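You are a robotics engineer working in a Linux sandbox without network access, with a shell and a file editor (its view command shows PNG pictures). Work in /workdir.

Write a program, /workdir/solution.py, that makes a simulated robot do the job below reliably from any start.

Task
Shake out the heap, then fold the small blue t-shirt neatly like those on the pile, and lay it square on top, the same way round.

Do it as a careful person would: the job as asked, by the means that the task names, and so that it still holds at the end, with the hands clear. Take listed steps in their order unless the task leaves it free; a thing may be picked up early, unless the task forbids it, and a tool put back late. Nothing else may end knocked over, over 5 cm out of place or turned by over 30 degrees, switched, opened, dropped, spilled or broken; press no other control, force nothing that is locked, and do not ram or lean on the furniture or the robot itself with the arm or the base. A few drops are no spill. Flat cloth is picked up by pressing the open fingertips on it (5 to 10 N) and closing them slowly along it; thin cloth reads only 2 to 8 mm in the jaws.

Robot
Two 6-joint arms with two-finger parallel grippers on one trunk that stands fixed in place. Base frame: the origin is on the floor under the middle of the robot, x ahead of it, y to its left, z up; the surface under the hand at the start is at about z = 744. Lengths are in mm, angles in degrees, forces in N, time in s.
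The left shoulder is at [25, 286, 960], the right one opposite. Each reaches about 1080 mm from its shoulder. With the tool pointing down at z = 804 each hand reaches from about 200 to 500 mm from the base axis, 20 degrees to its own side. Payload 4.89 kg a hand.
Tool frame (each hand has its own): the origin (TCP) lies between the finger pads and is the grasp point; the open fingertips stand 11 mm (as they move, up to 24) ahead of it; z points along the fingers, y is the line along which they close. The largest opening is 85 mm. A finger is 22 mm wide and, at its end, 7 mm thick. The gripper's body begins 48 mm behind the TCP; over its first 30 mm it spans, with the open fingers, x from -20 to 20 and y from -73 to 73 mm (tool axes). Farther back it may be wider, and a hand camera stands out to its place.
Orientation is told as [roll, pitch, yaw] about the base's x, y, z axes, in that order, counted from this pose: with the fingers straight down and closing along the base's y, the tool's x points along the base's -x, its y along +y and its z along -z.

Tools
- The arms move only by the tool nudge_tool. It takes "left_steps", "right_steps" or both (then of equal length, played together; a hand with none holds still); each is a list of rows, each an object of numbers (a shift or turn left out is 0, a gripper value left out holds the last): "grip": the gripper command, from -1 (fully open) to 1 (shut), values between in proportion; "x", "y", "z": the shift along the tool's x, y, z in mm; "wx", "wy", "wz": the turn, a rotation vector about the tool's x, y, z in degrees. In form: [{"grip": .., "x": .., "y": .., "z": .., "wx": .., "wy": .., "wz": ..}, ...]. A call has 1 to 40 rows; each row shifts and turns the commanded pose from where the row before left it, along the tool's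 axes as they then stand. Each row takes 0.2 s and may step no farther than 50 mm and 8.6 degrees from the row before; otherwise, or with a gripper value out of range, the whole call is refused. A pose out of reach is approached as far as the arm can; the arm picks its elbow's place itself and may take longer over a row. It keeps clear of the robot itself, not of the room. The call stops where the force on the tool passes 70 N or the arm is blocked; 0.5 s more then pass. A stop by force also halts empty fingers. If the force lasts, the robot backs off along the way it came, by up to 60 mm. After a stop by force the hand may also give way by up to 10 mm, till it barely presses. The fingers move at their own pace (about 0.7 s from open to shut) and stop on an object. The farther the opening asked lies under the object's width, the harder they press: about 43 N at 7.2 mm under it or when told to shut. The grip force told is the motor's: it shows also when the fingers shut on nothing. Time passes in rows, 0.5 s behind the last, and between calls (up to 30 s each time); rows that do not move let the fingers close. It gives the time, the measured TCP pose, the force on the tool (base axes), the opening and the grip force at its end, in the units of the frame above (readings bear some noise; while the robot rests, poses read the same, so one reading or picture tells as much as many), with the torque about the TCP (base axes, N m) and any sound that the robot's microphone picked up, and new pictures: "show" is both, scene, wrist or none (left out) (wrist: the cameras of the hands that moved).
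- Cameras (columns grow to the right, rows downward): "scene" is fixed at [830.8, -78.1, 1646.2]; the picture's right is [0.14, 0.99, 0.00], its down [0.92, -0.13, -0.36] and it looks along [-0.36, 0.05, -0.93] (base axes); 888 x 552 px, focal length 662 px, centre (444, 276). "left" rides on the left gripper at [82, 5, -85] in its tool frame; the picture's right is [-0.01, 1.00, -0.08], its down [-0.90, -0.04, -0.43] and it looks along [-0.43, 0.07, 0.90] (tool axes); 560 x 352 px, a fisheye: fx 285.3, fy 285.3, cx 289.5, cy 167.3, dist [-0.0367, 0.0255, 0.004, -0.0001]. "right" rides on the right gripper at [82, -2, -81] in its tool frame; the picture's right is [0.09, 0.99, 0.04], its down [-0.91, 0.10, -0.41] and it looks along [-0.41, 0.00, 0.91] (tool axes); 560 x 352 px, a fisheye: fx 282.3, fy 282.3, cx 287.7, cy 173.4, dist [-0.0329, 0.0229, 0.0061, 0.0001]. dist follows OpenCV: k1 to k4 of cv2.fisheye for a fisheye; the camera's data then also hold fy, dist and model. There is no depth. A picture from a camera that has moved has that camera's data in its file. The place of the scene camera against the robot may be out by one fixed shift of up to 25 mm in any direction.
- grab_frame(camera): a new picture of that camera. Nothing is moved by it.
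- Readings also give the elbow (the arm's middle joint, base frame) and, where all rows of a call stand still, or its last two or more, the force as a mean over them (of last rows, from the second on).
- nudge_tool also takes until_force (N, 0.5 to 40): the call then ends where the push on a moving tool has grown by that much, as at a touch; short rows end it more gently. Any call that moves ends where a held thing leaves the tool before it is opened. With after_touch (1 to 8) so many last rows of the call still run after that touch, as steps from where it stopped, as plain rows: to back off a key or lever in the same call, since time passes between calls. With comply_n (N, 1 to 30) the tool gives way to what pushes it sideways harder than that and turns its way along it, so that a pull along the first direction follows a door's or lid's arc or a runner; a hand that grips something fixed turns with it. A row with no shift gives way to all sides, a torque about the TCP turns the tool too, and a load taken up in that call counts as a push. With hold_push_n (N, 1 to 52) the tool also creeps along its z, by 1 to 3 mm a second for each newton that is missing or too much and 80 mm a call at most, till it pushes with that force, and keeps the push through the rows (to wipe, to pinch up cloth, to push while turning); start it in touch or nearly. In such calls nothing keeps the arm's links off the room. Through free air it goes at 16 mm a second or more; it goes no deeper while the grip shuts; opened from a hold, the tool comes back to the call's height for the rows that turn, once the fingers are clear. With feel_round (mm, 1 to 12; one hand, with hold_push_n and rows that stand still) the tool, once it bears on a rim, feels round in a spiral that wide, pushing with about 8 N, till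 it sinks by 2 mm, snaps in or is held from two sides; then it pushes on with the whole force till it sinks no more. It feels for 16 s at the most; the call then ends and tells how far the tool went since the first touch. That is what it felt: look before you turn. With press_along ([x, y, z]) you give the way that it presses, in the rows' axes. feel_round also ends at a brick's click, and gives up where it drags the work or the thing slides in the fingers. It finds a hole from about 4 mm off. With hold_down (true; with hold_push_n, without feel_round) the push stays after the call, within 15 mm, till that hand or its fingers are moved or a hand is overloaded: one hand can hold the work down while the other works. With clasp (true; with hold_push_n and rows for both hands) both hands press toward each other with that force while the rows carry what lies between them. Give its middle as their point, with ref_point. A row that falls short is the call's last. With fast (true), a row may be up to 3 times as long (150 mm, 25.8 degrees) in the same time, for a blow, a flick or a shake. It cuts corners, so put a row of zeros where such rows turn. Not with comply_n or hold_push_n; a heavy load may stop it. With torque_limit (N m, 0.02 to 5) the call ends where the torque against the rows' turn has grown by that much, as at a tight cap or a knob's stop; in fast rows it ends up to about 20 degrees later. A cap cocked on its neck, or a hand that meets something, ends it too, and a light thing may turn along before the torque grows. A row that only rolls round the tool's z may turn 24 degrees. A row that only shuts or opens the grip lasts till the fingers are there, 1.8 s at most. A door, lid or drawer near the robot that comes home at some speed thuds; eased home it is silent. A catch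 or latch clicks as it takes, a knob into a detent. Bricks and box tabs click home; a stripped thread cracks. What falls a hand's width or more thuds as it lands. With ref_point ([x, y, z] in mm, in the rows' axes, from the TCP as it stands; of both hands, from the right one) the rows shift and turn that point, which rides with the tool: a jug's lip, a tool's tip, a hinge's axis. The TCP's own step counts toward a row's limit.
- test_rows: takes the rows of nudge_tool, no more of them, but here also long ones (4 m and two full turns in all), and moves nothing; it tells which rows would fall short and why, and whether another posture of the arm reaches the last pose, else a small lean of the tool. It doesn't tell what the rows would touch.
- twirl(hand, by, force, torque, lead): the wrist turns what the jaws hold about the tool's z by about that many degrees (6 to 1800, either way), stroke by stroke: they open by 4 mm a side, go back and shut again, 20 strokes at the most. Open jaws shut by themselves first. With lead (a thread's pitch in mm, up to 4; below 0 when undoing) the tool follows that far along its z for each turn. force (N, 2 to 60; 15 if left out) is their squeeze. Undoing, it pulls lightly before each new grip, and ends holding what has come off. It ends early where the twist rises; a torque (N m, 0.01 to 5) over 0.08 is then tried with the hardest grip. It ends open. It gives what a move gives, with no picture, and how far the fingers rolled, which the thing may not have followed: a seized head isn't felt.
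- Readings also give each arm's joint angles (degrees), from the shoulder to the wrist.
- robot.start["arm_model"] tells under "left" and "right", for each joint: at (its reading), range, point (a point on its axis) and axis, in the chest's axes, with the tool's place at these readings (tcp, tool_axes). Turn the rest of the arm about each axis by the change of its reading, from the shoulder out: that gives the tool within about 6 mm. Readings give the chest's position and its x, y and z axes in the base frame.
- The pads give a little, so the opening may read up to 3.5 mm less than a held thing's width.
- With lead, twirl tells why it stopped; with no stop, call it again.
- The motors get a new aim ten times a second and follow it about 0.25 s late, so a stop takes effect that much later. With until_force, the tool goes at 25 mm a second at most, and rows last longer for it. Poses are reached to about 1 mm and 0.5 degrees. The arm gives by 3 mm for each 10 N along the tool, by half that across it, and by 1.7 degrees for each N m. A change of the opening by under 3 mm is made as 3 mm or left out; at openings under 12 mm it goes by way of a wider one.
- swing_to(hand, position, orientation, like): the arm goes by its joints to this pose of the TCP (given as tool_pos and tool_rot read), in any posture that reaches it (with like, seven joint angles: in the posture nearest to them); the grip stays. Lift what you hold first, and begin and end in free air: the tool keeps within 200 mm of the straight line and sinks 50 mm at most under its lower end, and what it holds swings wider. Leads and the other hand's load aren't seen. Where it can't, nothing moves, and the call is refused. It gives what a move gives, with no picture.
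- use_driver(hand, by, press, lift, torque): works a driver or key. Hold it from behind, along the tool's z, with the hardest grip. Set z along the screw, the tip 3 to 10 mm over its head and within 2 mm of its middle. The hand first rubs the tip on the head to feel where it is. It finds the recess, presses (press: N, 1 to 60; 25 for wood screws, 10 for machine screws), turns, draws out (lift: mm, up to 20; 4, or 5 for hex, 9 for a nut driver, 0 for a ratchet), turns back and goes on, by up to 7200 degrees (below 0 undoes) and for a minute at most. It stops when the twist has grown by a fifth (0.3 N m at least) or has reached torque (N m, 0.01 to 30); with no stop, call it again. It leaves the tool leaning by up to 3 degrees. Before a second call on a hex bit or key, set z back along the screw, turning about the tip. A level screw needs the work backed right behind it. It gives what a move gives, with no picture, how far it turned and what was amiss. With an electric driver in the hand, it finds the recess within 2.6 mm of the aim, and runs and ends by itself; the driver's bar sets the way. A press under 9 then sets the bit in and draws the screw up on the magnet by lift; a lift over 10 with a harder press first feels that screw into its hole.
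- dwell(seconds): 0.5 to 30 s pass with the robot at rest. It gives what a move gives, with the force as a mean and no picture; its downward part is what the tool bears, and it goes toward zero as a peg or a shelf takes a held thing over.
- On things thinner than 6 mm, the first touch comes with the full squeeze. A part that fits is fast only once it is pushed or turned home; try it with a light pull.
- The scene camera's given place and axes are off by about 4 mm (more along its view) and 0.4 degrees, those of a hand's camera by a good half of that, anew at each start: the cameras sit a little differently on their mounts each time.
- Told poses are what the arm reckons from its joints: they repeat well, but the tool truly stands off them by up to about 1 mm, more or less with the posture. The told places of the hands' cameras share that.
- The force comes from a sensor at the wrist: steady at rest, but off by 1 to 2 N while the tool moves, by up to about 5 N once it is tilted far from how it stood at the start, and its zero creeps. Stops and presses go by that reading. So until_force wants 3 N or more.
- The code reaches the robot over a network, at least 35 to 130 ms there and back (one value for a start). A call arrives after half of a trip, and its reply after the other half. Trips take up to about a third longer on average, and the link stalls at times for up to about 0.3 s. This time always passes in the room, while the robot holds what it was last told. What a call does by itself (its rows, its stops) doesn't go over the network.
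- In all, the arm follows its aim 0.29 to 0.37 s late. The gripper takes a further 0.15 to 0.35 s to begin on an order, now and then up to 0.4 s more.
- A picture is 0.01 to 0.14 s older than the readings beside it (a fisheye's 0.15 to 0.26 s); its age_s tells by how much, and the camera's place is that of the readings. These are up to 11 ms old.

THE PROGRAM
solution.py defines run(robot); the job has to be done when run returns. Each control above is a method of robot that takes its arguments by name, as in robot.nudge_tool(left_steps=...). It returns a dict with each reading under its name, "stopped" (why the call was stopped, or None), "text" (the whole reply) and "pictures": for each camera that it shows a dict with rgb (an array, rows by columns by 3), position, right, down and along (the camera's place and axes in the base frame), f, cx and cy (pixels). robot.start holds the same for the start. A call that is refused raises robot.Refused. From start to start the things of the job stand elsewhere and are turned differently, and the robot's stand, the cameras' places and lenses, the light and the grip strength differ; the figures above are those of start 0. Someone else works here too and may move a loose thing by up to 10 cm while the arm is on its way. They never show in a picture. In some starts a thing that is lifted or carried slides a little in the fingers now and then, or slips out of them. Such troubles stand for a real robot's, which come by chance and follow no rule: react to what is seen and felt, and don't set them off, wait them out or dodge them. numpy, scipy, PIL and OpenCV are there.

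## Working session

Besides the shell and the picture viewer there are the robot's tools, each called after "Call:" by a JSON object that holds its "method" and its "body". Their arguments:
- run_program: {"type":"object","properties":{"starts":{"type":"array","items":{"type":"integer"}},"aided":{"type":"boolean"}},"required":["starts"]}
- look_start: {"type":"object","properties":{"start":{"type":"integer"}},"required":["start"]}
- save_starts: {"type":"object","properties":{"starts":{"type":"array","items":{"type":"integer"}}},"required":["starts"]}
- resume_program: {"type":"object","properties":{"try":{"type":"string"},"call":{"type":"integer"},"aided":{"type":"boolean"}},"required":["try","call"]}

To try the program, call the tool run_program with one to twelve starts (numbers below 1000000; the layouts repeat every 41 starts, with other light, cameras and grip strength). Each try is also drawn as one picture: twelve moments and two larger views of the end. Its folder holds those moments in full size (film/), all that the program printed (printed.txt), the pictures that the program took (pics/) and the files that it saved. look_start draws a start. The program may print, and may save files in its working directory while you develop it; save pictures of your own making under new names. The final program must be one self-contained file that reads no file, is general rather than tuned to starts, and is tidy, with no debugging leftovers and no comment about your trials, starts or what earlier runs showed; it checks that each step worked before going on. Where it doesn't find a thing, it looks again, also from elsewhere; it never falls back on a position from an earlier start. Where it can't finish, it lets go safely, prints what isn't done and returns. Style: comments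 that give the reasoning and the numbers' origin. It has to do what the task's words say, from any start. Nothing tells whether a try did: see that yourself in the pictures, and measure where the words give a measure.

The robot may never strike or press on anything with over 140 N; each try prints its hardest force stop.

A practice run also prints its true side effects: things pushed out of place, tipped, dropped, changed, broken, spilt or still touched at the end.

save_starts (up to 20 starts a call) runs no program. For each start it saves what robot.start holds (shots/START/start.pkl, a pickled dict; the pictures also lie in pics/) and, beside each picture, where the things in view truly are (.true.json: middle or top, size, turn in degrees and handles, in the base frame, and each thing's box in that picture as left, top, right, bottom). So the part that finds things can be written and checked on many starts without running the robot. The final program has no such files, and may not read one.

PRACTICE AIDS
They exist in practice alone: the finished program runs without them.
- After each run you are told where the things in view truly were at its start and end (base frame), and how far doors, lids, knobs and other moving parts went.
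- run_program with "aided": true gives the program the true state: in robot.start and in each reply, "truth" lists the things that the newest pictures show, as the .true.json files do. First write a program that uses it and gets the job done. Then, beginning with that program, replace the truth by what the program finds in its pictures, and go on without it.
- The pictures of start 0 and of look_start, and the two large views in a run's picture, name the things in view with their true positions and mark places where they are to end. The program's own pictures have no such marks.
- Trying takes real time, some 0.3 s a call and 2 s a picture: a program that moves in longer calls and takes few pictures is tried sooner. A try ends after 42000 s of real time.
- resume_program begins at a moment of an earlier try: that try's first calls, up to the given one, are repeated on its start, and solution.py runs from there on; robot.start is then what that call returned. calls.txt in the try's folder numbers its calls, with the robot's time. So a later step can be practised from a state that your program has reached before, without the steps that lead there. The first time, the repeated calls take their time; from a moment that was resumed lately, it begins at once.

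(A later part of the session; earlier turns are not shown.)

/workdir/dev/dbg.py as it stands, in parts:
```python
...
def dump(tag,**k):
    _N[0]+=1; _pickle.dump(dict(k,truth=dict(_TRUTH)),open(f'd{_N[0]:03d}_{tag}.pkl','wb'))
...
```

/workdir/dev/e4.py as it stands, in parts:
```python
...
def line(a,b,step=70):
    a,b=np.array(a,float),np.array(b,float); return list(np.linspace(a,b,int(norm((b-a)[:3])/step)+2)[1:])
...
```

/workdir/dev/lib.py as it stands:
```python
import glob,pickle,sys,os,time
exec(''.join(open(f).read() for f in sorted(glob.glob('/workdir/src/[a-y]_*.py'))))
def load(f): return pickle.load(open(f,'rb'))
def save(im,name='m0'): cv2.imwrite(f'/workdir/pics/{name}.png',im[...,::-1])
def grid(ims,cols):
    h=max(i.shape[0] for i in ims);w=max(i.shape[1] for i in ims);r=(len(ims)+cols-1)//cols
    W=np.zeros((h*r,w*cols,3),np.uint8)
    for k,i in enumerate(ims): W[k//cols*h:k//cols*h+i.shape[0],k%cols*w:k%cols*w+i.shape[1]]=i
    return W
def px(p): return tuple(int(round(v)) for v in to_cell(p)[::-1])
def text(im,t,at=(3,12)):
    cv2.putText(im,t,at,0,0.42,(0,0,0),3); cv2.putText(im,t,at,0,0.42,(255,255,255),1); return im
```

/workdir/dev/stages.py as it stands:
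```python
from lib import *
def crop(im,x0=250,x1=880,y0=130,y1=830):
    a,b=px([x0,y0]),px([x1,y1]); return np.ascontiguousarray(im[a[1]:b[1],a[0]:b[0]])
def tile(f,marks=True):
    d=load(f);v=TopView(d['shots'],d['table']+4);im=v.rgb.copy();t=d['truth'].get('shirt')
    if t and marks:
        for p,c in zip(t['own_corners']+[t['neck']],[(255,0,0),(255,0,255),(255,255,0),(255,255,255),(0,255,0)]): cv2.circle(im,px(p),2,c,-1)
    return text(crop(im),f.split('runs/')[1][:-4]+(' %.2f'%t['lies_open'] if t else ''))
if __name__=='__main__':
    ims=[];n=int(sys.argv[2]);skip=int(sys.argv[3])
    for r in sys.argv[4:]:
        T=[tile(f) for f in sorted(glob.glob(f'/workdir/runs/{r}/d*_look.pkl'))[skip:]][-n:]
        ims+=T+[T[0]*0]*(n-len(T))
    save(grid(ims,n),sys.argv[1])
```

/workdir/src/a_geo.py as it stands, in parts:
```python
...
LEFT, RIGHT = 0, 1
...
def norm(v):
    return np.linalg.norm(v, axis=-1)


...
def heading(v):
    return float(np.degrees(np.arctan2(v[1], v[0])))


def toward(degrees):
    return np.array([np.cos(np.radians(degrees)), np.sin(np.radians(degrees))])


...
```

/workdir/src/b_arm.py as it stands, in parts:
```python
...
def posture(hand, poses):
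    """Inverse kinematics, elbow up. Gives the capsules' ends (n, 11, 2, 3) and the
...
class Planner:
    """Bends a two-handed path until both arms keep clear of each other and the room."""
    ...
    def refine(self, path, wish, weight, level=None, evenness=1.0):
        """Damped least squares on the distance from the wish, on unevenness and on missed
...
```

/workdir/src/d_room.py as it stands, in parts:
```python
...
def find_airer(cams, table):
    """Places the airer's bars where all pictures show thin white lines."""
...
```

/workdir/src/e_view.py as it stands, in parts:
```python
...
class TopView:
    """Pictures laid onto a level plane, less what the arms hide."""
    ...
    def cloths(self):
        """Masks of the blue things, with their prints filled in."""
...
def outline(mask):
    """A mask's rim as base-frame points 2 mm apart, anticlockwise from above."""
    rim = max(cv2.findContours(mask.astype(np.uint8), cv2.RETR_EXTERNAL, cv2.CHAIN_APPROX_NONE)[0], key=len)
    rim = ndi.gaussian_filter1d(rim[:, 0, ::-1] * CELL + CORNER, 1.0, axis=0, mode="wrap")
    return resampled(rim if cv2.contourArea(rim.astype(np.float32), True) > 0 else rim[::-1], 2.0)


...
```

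View /workdir/runs/006_start1/film/11_89s.png

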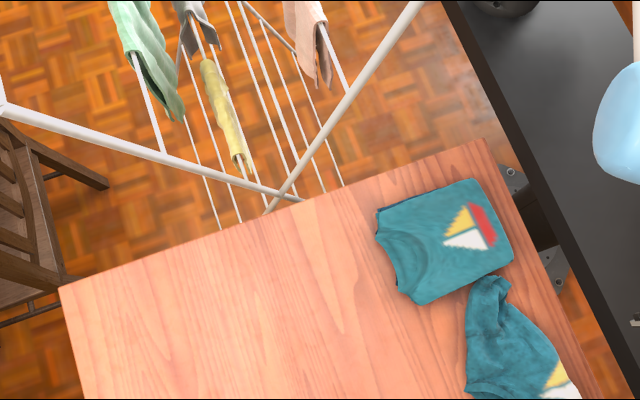

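```bash
cd /workdir/dev; tail -8 ../runs/006_start1/calls.txt; python3 -c "
from lib import *
s=load('../shots/1/start.pkl'); print(s['arm_model']); print(s['pictures']['scene']['position'])
P=np.array([[[320.2,686.4,1154.3,-2.8,1.7,171.8],[318.8,202.1,1151.7,0.6,-0.5,-1.9]]])
for h in (0,1):
    e,r=posture(h,P[:,h]); print(e[0].round().tolist(), r.round())
"
```

```text
44 71.1 s nudge_tool
45 79.3 s nudge_tool
46 82.3 s nudge_tool
47 84.5 s nudge_tool
48 85.5 s dwell
49 86.5 s nudge_tool
50 88.3 s nudge_tool
51 89.3 s nudge_tool
{'left': {'at': [0.45, 13.17, 0.0, 95.38, 108.54, 90.0, 0.43], 'range': [[-170.0, 170.0], [-95.0, 112.0], [0.0, 0.0], [2.0, 164.0], [-66.0, 273.0], [-170.0, 170.0], [-175.0, 175.0]], 'point': [[60.0, 420.0, 0.0], [58.9, 282.0, 0.0], [58.9, 282.0, 0.0], [156.8, 412.2, 413.8], [528.4, 409.3, 289.1], [527.4, 282.3, 289.1], [627.4, 281.5, 189.1]], 'axis': [[0.0, 0.0, -1.0], [0.0079, 1.0, 0.0], [0.0, 0.0, 0.0], [0.0079, 1.0, 0.0], [-0.0079, -1.0, 0.0], [1.0, -0.0079, -0.0002], [0.0002, 0.0001, 1.0]], 'slides': [False, False, False, False, False, False, False], 'tcp': [627.3, 281.5, 47.1], 'tool_axes': [[-1.0, 0.0004, 0.0002], [0.0004, 1.0, -0.0001], [-0.0002, -0.0001, -1.0]]}, 'right': {'at': [18.72, -20.33, 0.0, 110.63, 90.24, 89.89, 18.7], 'range': [[-170.0, 170.0], [-95.0, 112.0], [0.0, 0.0], [2.0, 164.0], [-66.0, 273.0], [-170.0, 170.0], [-175.0, 175.0]], 'point': [[60.0, -420.0, 0.0], [15.7, -289.3, 0.0], [15.7, -289.3, 0.0], [-82.1, -460.8, 398.5], [289.1, -334.9, 396.5], [248.4, -214.7, 396.5], [342.9, -182.4, 296.4]], 'axis': [[0.0, 0.0, 1.0], [-0.321, 0.9471, 0.0], [0.0, 0.0, 0.0], [-0.321, 0.9471, 0.0], [0.321, -0.9471, 0.0], [-0.9471, -0.321, 0.0009], [-0.0015, 0.0015, -1.0]], 'slides': [False, False, False, False, False, False, False],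 'tcp': [342.7, -182.2, 154.4], 'tool_axes': [[-1.0, -0.0005, 0.0015], [-0.0005, 1.0, 0.0015], [-0.0015, 0.0015, -1.0]]}}
[ 652.1   80.  1735.6]
[[[60.0, 420.0, 810.0], [60.0, 420.0, 960.0]], [[60.0, 420.0, 960.0], [222.0, 342.0, 960.0]], [[184.0, 360.0, 960.0], [125.0, 237.0, 1363.0]], [[163.0, 219.0, 1363.0], [1.0, 297.0, 1363.0]], [[1.0, 297.0, 1363.0], [169.0, 647.0, 1420.0]], [[158.0, 652.0, 1420.0], [290.0, 588.0, 1420.0]], [[281.0, 570.0, 1420.0], [333.0, 679.0, 1420.0]], [[334.0, 678.0, 1440.0], [327.0, 682.0, 1288.0]], [[331.0, 728.0, 1239.0], [318.0, 639.0, 1237.0]], [[324.0, 684.0, 1228.0], [321.0, 686.0, 1168.0]], [[282.0, 689.0, 1275.0], [409.0, 671.0, 1266.0]]] [[282. 309. 146. 137. 178.  62.  60.  21.]]
[[[60.0, -420.0, 810.0], [60.0, -420.0, 960.0]], [[60.0, -420.0, 960.0], [-90.0, -320.0, 960.0]], [[-55.0, -343.0, 960.0], [43.0, -197.0, 1347.0]], [[8.0, -174.0, 1347.0], [158.0, -274.0, 1347.0]], [[158.0, -274.0, 1347.0], [372.0, 47.0, 1418.0]], [[382.0, 40.0, 1418.0], [260.0, 121.0, 1418.0]], [[249.0, 105.0, 1418.0], [316.0, 204.0, 1418.0]], [[316.0, 205.0, 1438.0], [317.0, 203.0, 1286.0]], [[316.0, 158.0, 1236.0], [319.0, 248.0, 1235.0]], [[318.0, 203.0, 1226.0], [319.0, 202.0, 1166.0]], [[363.0, 202.0, 1271.0], [234.0, 206.0, 1267.0]]] [[ 81. 510. 445. 134. 181.  64. 110.  64.]]
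```

```bash
cd /workdir/dev; cat > t7.py <<'EOF'
from lib import *
out={}
ims=[]
for k in range(12):
    d=load(f'../runs/006_start{k}/d001_airer.pkl'); bars,s=find_airer(d['cams'],d['table'])
    o=load(f'../runs/006_start{k}/d002_over.pkl'); P=max(o['truth']['pile'],key=lambda t:t['top_z']); C=np.array(P['corners'])[:,:2]
    v=TopView(o['shots'],P['top_z']-3); c=np.array(P['centre'][:2])
    im=v.rgb.copy()
    for p in C: cv2.circle(im,px(p),2,(255,0,0),-1)
    for a,b in bars: cv2.line(im,px(a),px(b),(255,0,255),1)
    near=norm(v.points-c)<95; pr=v.points[near&(v.blue<0.02)].mean(0); az=heading(c-pr)
    a,b=px([200,-300]),px([750,260]); ims.append(text(cv2.resize(im[a[1]:b[1],a[0]:b[0]],None,fx=1.5,fy=1.5),f'{k} az {az:.0f}'))
    out[k]=dict(bars=bars,table=d['table'],c=c,az=az,top=P['top_z']); print(k,c,round(az),P['top_z']-d['table'],norm(C-np.roll(C,1,0)).round())
pickle.dump(out,open('layouts.pkl','wb')); save(grid(ims,4))
EOF
python3 t7.py
```

```text
0 [420. -51.] -49 40.69992689189348 [186. 205. 140. 204.]
1 [374.   0.] 13 40.89999999999998 [205. 186. 204. 139.]
2 [414. -56.] -7 39.99985378378699 [187. 205. 139. 204.]
3 [381. -41.] -7 40.09996344591889 [185. 204. 139. 204.]
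4 [432.  24.] 37 40.79985378378694 [203. 186. 205. 139.]
5 [445.  -3.] 1 40.59992689189346 [186. 205. 139. 204.]
6 [410.  43.] 30 40.499963445918866 [204. 187. 205. 139.]
7 [453.  37.] -5 40.399926891893415 [187. 205. 139. 203.]
8 [417.  64.] 2 40.5 [186. 205. 139. 203.]
9 [488.  42.] -17 40.699853783787034 [186. 205. 140. 204.]
10 [538.  -1.] -57 40.59996344591889 [185. 203. 139. 202.]
11 [386. -32.] -1 40.39999999999998 [204. 186. 205. 140.]
```

View /workdir/pics/m0.png

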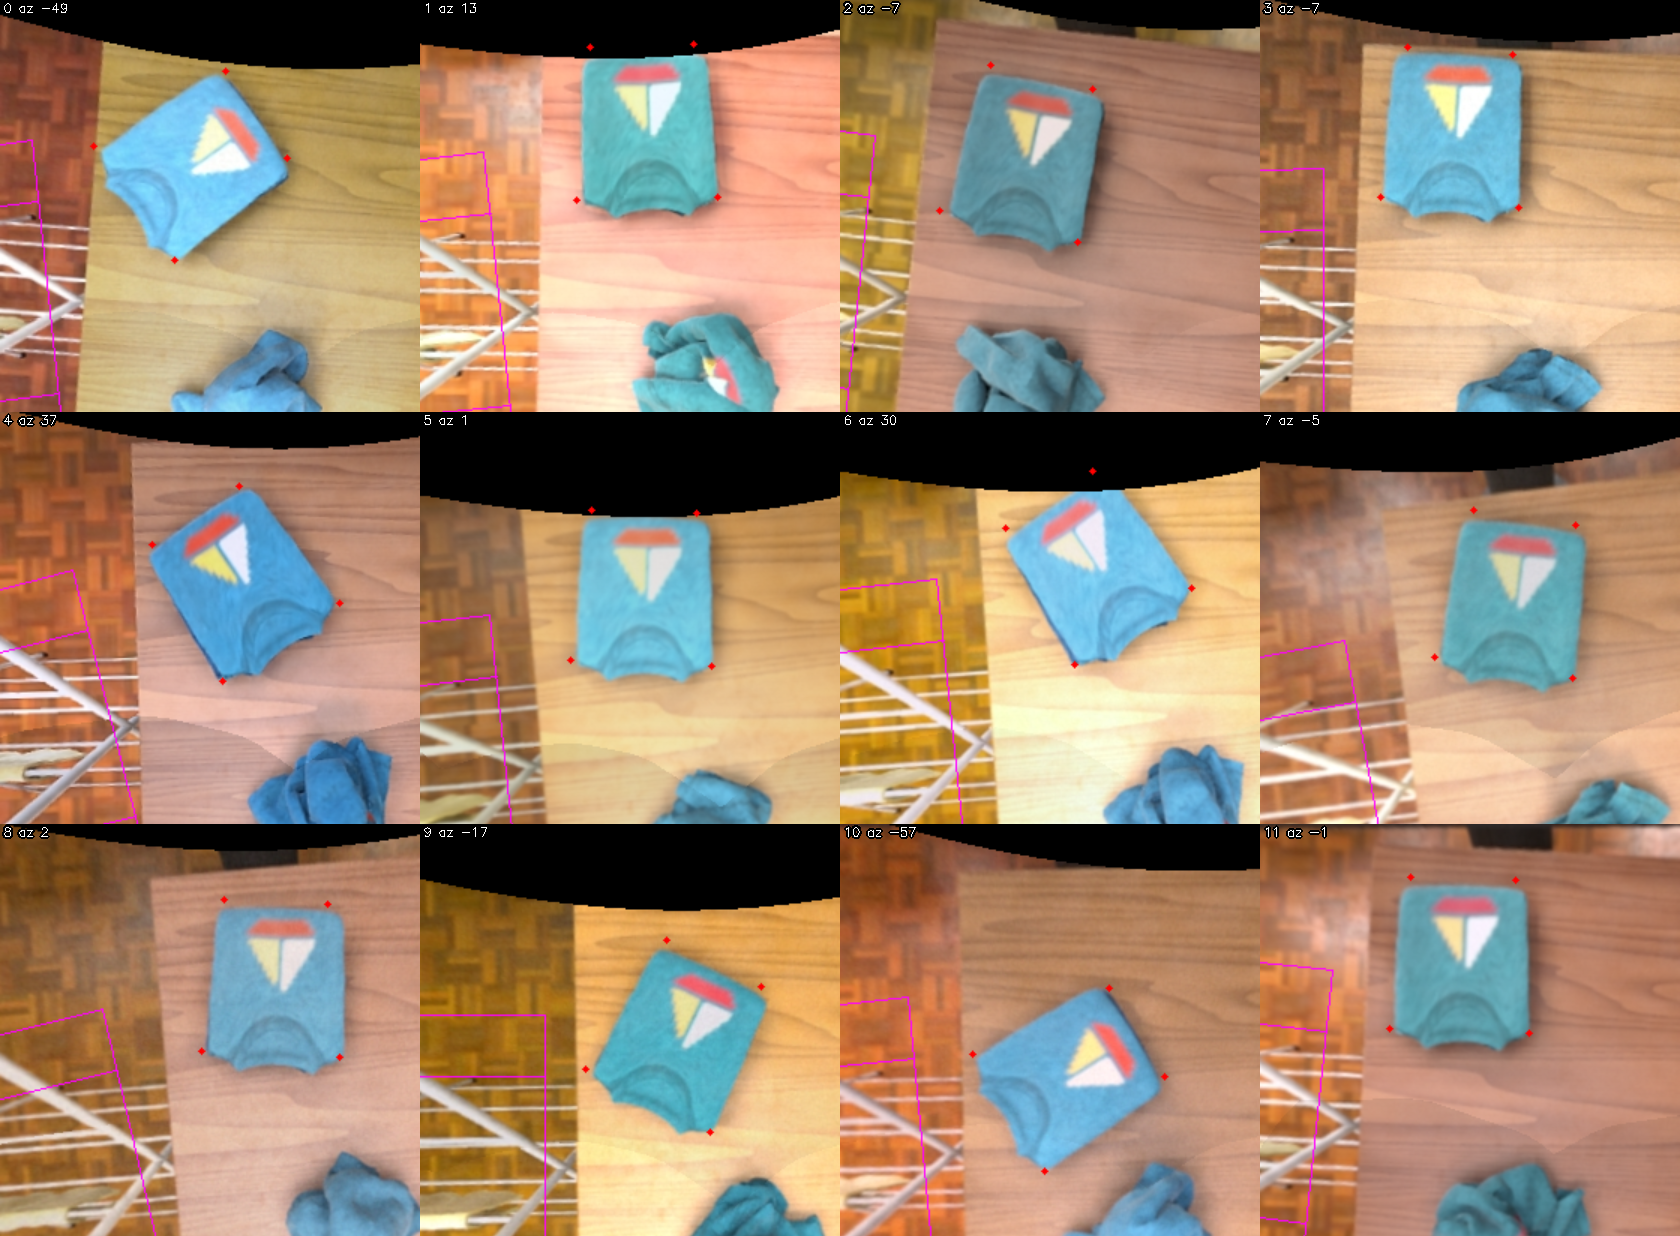

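```bash
cd /workdir/dev; cat > t8.py <<'EOF'
from lib import *
L=load('layouts.pkl')
for k,l in L.items():
    P=Planner(l['table']); P.bars=l['bars']; u=toward(l['az']); v=toward(l['az']+90)
    res=[]
    for sl,sr in itertools.product((-180,0,180),(-180,0,180)):
        if abs(l['az']+sl-15)>190 or abs(l['az']+sr-50)>190: continue
        wish=np.array([[[*(l['c']+a*u+s*72*v),l['top']+z,0,0,l['az']+sp] for s,sp in((1,sl),(-1,sr))] for a,z in np.linspace((120,215),(-105,10),6)])
        w=np.full(wish.shape,1e3); w[:,:,3:]=[0.08,0.08,0.2]
        best=None
        for l0 in ((0,0),(30,-30),(10,-40)):
            g=wish.copy(); g[:,RIGHT,3:5]=l0; g[:,LEFT,3:5]=(-l0[0]*0.5,l0[1])
            p,c,s=P.refine(g,wish,w,evenness=0.5)
            if best is None or c<best[0]: best=(c,s,sl,sr,p)
        res.append(best)
    res.sort(key=lambda r:r[0]); c,s,sl,sr,p=res[0]
    print(k,round(l['az']),'cost %.0f short %.1f'%(c,s),sl,sr,'L',p[[0,-1],0,3:].round().tolist(),'R',p[[0,-1],1,3:].round().tolist(),[round(r[0]) for r in res])
EOF
time python3 t8.py
```

```text
0 -49 cost 23 short 0.3 180 0 L [[-5.0, -3.0, 131.0], [-7.0, -6.0, 131.0]] R [[24.0, -17.0, -39.0], [7.0, 3.0, -49.0]] [23, 23, 34, 34]
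1 13 cost 45 short 0.1 0 180 L [[-4.0, -22.0, 13.0], [-6.0, -21.0, 13.0]] R [[29.0, -22.0, 190.0], [11.0, -7.0, 193.0]] [45, 45, 50, 51, 182, 182]
2 -7 cost 58 short 0.2 0 0 L [[-11.0, -16.0, -7.0], [-8.0, -16.0, -6.0]] R [[35.0, -36.0, -8.0], [12.0, -8.0, -6.0]] [58, 63, 153, 153]
3 -7 cost 16 short 0.3 0 180 L [[-3.0, -12.0, -6.0], [-1.0, -9.0, -7.0]] R [[23.0, -5.0, 168.0], [3.0, 6.0, 173.0]] [16, 17, 112, 113]
4 37 cost 59 short 0.3 -180 0 L [[11.0, -27.0, -141.0], [5.0, -18.0, -141.0]] R [[38.0, -12.0, 37.0], [17.0, 2.0, 38.0]] [59, 62, 97, 98]
5 1 cost 45 short 0.8 0 180 L [[5.0, -22.0, 5.0], [1.0, -10.0, 1.0]] R [[32.0, -26.0, 181.0], [1.0, 6.0, 181.0]] [45, 45, 135, 135]
6 30 cost 54 short 0.3 -180 180 L [[5.0, -21.0, -148.0], [0.0, -22.0, -148.0]] R [[36.0, -12.0, 206.0], [19.0, -6.0, 210.0]] [54, 56, 57, 58]
7 -5 cost 35 short 0.1 0 0 L [[-8.0, -14.0, -4.0], [-8.0, -17.0, -4.0]] R [[26.0, -24.0, -4.0], [12.0, -9.0, -4.0]] [35, 35, 82, 82]
8 2 cost 43 short 0.2 0 0 L [[-8.0, -18.0, 3.0], [-8.0, -18.0, 3.0]] R [[28.0, -25.0, 1.0], [13.0, -9.0, 3.0]] [43, 44, 100, 100]
9 -17 cost 54 short 0.4 0 180 L [[2.0, -10.0, -17.0], [-1.0, -11.0, -17.0]] R [[47.0, -27.0, 160.0], [6.0, 3.0, 163.0]] [54, 59, 72, 74]
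10 -57 cost 61 short 0.2 0 0 L [[-9.0, -18.0, -57.0], [-9.0, -18.0, -57.0]] R [[39.0, -23.0, -56.0], [19.0, -18.0, -57.0]] [61, 61, 72, 72]
11 -1 cost 28 short 0.3 0 180 L [[-4.0, -7.0, -1.0], [-5.0, -12.0, -1.0]] R [[36.0, -7.0, 178.0], [10.0, 1.0, 179.0]] [28, 53, 165, 165]
real	0m7.725s
user	0m7.887s
sys	0m0.040s
```

```bash
cd /workdir/dev; cat e3.py e2.py; grep -h "pinch\|shut\|touch" ../runs/00[345]_start0/printed.txt | cut -c1-220 | head -20
```

```text
def run(robot):
    b=Bot(robot)
    b.go('left',[600,600,1100],R0,step=48)
    escape(b)
    b.go('right',[200,-50,1100],Rz(50)@R0); b.last=robot.dwell(seconds=1)
    r=robot.grab_frame(camera='left'); print(r.keys(), r['text'])
    rng=np.random.default_rng(int(robot.start['left_tool_pos'][0]*10)); out=[]
    def rnd(mx,yaw):
        az=rng.uniform(0,6.28); return axis_turn([np.cos(az),np.sin(az),0],rng.uniform(0,mx))@Rz(yaw)@R0
    while len(out)<150:
        L=(np.array([rng.uniform(230,800),rng.uniform(100,700),rng.uniform(770,1150)]),rnd(45,rng.uniform(-150,150)))
        Rr=(np.array([rng.uniform(250,700),rng.uniform(100,550),rng.uniform(770,1150)]),rnd(50,50+rng.uniform(-160,160)))
        if not arm_ik('left',*L) or not arm_ik('right',*Rr): continue
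        pl=b.line(b.pose('left'),L,n=10)+[L]*30; pr=[b.pose('right')]*10+b.line(b.pose('right'),Rr,n=30)
        try: r=robot.test_rows(left_steps=b.rows('left',pl),right_steps=b.rows('right',pr))
        except robot.Refused as e: r={'text':'REFUSED '+str(e)}
        out.append((pl,pr,r))
    pickle.dump(out,open('tests.pkl','wb'))
def pinch(b,xy,close_dir,zt,opening=40,h='left'):
    yaw=fold_yaw(np.degrees(np.arctan2(close_dir[1],close_dir[0]))-90)
    g=1-2*opening/85
    b.go(h,[*xy,zt+150],Rz(yaw)@R0,grip=g,step=48)
    b.go(h,[*xy,zt+40],step=40)
    b.go(h,[*xy,zt+10],step=5,until_force=6); b.say('touch')
    b.raw(h,[{'grip':float(v)} for v in np.linspace(g,1,5)[1:]],hold_push_n=7); b.say('shut'); b.snap(h,'shut')
def run(robot):
    b=Bot(robot)
    T=robot.start['truth']; c=np.array([t for t in T if t['name'].startswith('small')][0]['centre'])
    zt=[t for t in T if t['name'].startswith('guest')][0]['centre'][2]-219
    radial=b.last['right_tool_pos'][0]<500
    b.go('left',[600,400,1100],R0,step=48)
    escape(b); b.say('escaped','right')
    b.go('right',*look_pose('right',[240,-20,1120],[600,350,1050],[0,0,-1],b),step=48); b.say('parked','right')
    b.go('left',*look_pose('left',[c[0]-30,c[1]+30,zt+380],[c[0],c[1],zt],[-1,0,0],b),step=48)
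    P=top_mask(b.snap('left','heap'),zt+5,c[:2]); m=P.mean(0); q=P[np.argmax(np.linalg.norm(P-m,axis=1))]
    for k in range(2):
        d=q-P[np.linalg.norm(P-q,axis=1)<50].mean(0); d/=np.linalg.norm(d)
        print('pinch at',q,d,radial)
        pinch(b,q-d*(25 if radial else 18),d if radial else [-d[1],d[0]],zt)
        p,R=b.pose('left')
        path=b.line((p,R),(p+[0,0,250],R),48); path+=b.line(path[-1],([600,350,1330],Rz(0)@R),48)
        b.play({'left':path}); b.say('lift'); b.snap('right','hang'); b.snap('left','hang')
        if k==0:
            b.raw('left',[{'y':50},{},{'y':-100},{},{'y':100},{},{'y':-50},{}],fast=True); b.say('shake'); b.snap('right','shaken')
        p,R=b.pose('left')
        path=b.line((p,R),([620,200,1250],R),48); path+=b.line(path[-1],([620,650,zt+100],R),48); path+=b.line(path[-1],([620,780,zt+35],R),48)
        b.play({'left':path}); b.say('laid')
        b.raw('left',[{'grip':-0.2},{'z':-40},{'z':-45},{'z':-45,'grip':-1}]); b.say('open')
        b.go('left',*look_pose('left',[600,530,zt+520],[620,530,zt],[-1,0,0],b),step=48); b.say('look')
        P=top_mask(b.snap('left','laid'),zt+5,[620,530]); q=P[np.argmin(P[:,1])]
[68s clk 15.5] touch [744.1, 36.8, 771.4] [0.3, 0.0, -0.1] F [0.3, -0.3, 2.9] w 85.2 j [19.5, 52.8, 0.0, 68.5, 121.2, 90.2, 19.4] stopped in row 9 (left hand): the force on the tool changed by as much as was asked; the c
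[164s clk 18.9] shut [745.3, 36.7, 778.6] [0.4, -0.2, -0.2] F [-1.7, 1.1, 16.1] w 15.1 j [19.5, 52.4, 0.0, 68.2, 120.6, 90.4, 19.3] None
pinch at [658. 100.] [-0.67770717  0.7353319 ] True
[31s clk 14.9] touch [675.9, 81.2, 781.9] [-0.7, -0.1, 42.7] F [-0.7, 0.2, 4.1] w 40.4 j [17.7, 42.3, 0.0, 87.5, 130.6, 89.8, 60.4] stopped in row 4 (left hand): the force on the tool changed by as much as was asked; the
[74s clk 18.3] shut [675.9, 81.1, 779.1] [-0.1, -0.2, 43.1] F [0.5, -0.8, 6.7] w 5.2 j [17.9, 42.8, 0.0, 87.1, 130.0, 90.1, 61.0] None
pinch at [652. 412.] [-0.16572022 -0.98617281] True
[224s clk 40.4] touch [656.7, 437.0, 771.2] [0.1, 0.1, -9.1] F [-0.7, -0.4, 2.8] w 40.8 j [-14.5, 33.2, 0.0, 107.3, 140.5, 90.1, -23.7] stopped in row 5 (left hand): the force on the tool changed by as much as was asked;
[255s clk 43.2] shut [657.1, 437.2, 772.7] [-0.3, -0.2, -9.4] F [0.3, 0.7, 6.9] w 3.6 j [-14.8, 33.0, 0.0, 107.4, 140.4, 89.6, -24.2] None
```

```bash
cd /workdir/dev; cat > t9.py <<'EOF'
from lib import *
from stages import crop
ims=[]
for f in ['006_start2/d009','006_start0/d007']:
    d=load(f'../runs/{f}_look.pkl');v=TopView(d['shots'],d['table']+3);t=d['truth']['shirt'];print(t)
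    im=cv2.resize(crop(v.rgb,350,830,150,750),None,fx=3,fy=3,interpolation=cv2.INTER_CUBIC)
    for x in range(350,830,50): cv2.line(im,(0,int((x-350)*1.5)),(900,int((x-350)*1.5)),(255,255,255),1); text(im,str(x),(0,int((x-350)*1.5)+12))
    for y in range(150,750,50): cv2.line(im,(int((y-150)*1.5),0),(int((y-150)*1.5),900),(255,255,255),1); text(im,str(y),(int((y-150)*1.5),25))
    ims.append(im)
save(grid(ims,2))
EOF
python3 t9.py
```

```text
{'name': 'small blue t-shirt', 'centre': [625.0, 440.0, 739.0], 'corners': [[767.0, 226.0, 744.0], [737.0, 646.0, 743.0], [389.0, 516.0, 735.0], [471.0, 309.0, 744.0]], 'top_z': 771.0, 'own_corners': [[670.0, 538.0, 734.0], [681.0, 685.0, 737.0], [388.0, 503.0, 743.0], [747.0, 217.0, 749.0]], 'lies_open': 0.79, 'neck': [518.0, 282.0, 737.0]}
{'name': 'small blue t-shirt', 'centre': [654.0, 474.0, 750.0], 'corners': [[731.0, 212.0, 747.0], [749.0, 695.0, 748.0], [583.0, 645.0, 746.0], [486.0, 343.0, 753.0]], 'top_z': 777.0, 'own_corners': [[731.0, 212.0, 747.0], [561.0, 431.0, 753.0], [723.0, 689.0, 760.0], [483.0, 354.0, 753.0]], 'lies_open': 0.57, 'neck': [561.0, 593.0, 746.0]}
```

View /workdir/pics/m0.png

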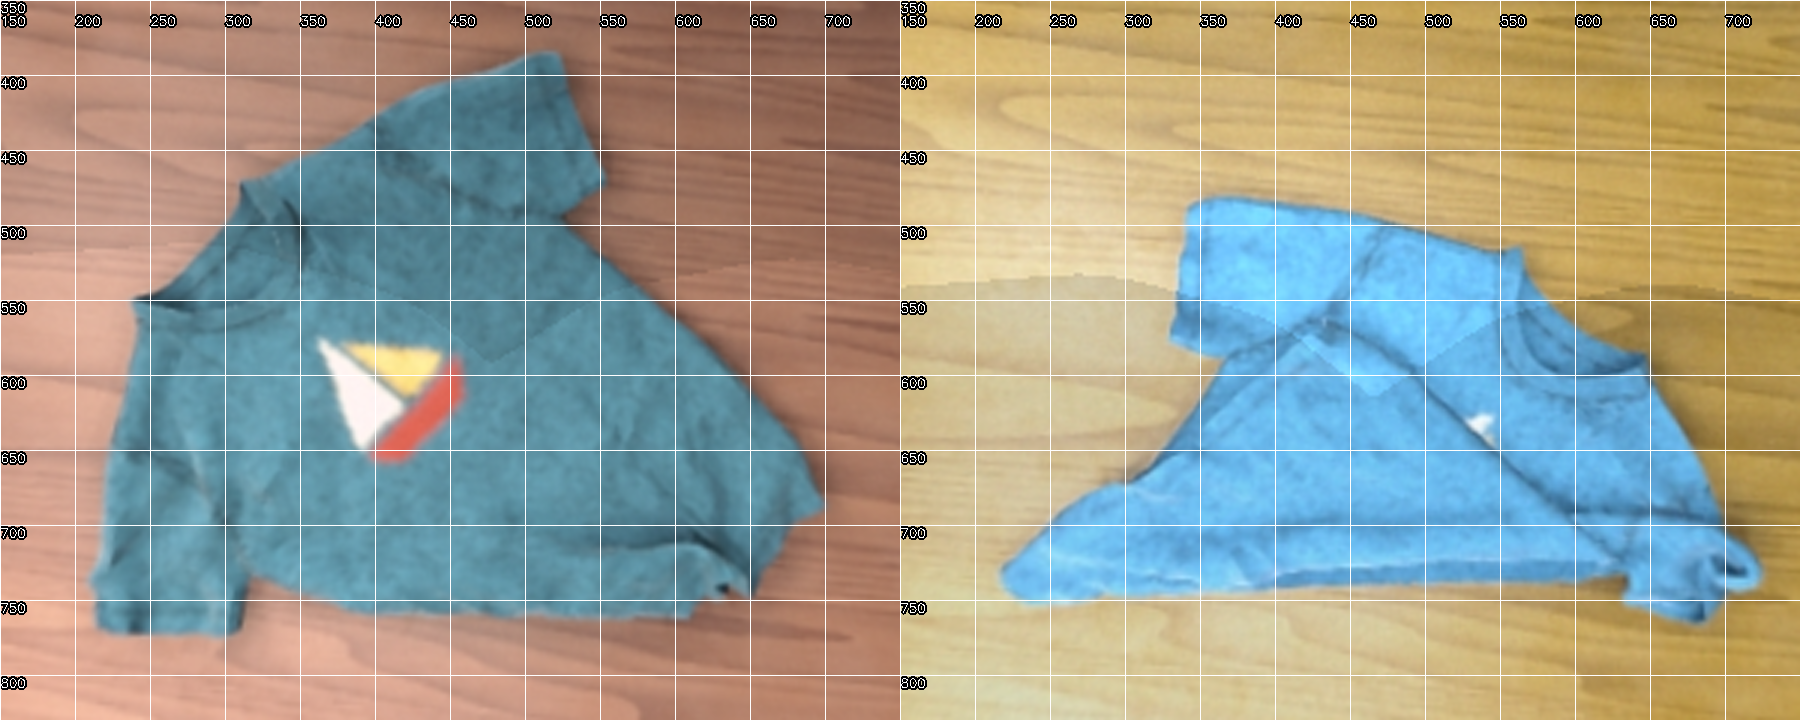

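```bash
cd /workdir/dev; cat > t10.py <<'EOF'
from lib import *
from stages import crop
def stroke(half):
    """A symmetric stretch of outline from its left half, as points 2 mm apart, anticlockwise."""
    half=np.array(half,float); line=np.vstack([half[::-1]*[1,-1],half]) if half[0,1]==0 else np.vstack([half,half[::-1]*[1,-1]])
    run=np.concatenate([[0],np.cumsum(norm(np.diff(line,axis=0)))]); at=np.linspace(0,run[-1],int(run[-1]/2)+1)
    return np.interp(at,run,line[:,0]+1j*line[:,1])
YOKE=stroke([(-14,0),(-12,22),(-7,42),(0,54),(-10,64),(-34,115)])
HEM=stroke([(-320,156),(-430,156),(-430,0)])
def matches(part,rim):
    z=rim[:,0]+1j*rim[:,1]; tree=cKDTree(rim); p=part-part.mean()
    def align(q):
        t=(q-q.mean(-1,keepdims=True))@p.conj(); t=t/abs(t); return q.mean(-1),t
    Q=z[(np.arange(len(z))[:,None]+np.arange(len(p)))%len(z)]; m,t=align(Q); e=abs(m[:,None]+t[:,None]*p-Q).mean(1)
    out=[]
    for i in np.flatnonzero(e==ndi.minimum_filter1d(e,21,mode='wrap')):
        q=Q[i]
        for _ in range(25):
            m,t=align(q); w=m+t*p; d,j=tree.query(np.c_[w.real,w.imag]); q=z[j]
        out.append((np.sqrt((d**2).mean()),m-t*part.mean(),t))
    return sorted(out,key=lambda o:o[0])
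ims=[]
for k in range(12):
  for f in sorted(glob.glob(f'../runs/006_start{k}/d*_look.pkl'))[1:]:
    d=load(f);v=TopView(d['shots'],d['table']+3);T=d['truth']['shirt']; m=max(v.cloths(),key=np.sum); rim=outline(m); im=v.rgb.copy(); s=f'{k} {f[-13:-9]}'
    for part,c,tp,tt in((YOKE,(255,0,0),-30,np.array(T['neck'])),(HEM,(255,255,0),-430,np.mean(T['own_corners'][:2],0))):
        M=matches(part,rim); e,o,t=M[0]
        for w in (o+t*part)[::3]: cv2.circle(im,px([w.real,w.imag]),0,c,-1)
        s+=f' | {e:.1f}/{M[1][0]:.1f} {abs(o+t*tp-complex(*tt[:2])):.0f}'
    ims.append(text(crop(im,300,800,170,780),s))
save(grid(ims[:24],6));save(grid(ims[24:],6),'m1')
EOF
time python3 t10.py
```

```text
real	0m5.048s
user	0m9.328s
sys	0m0.484s
```

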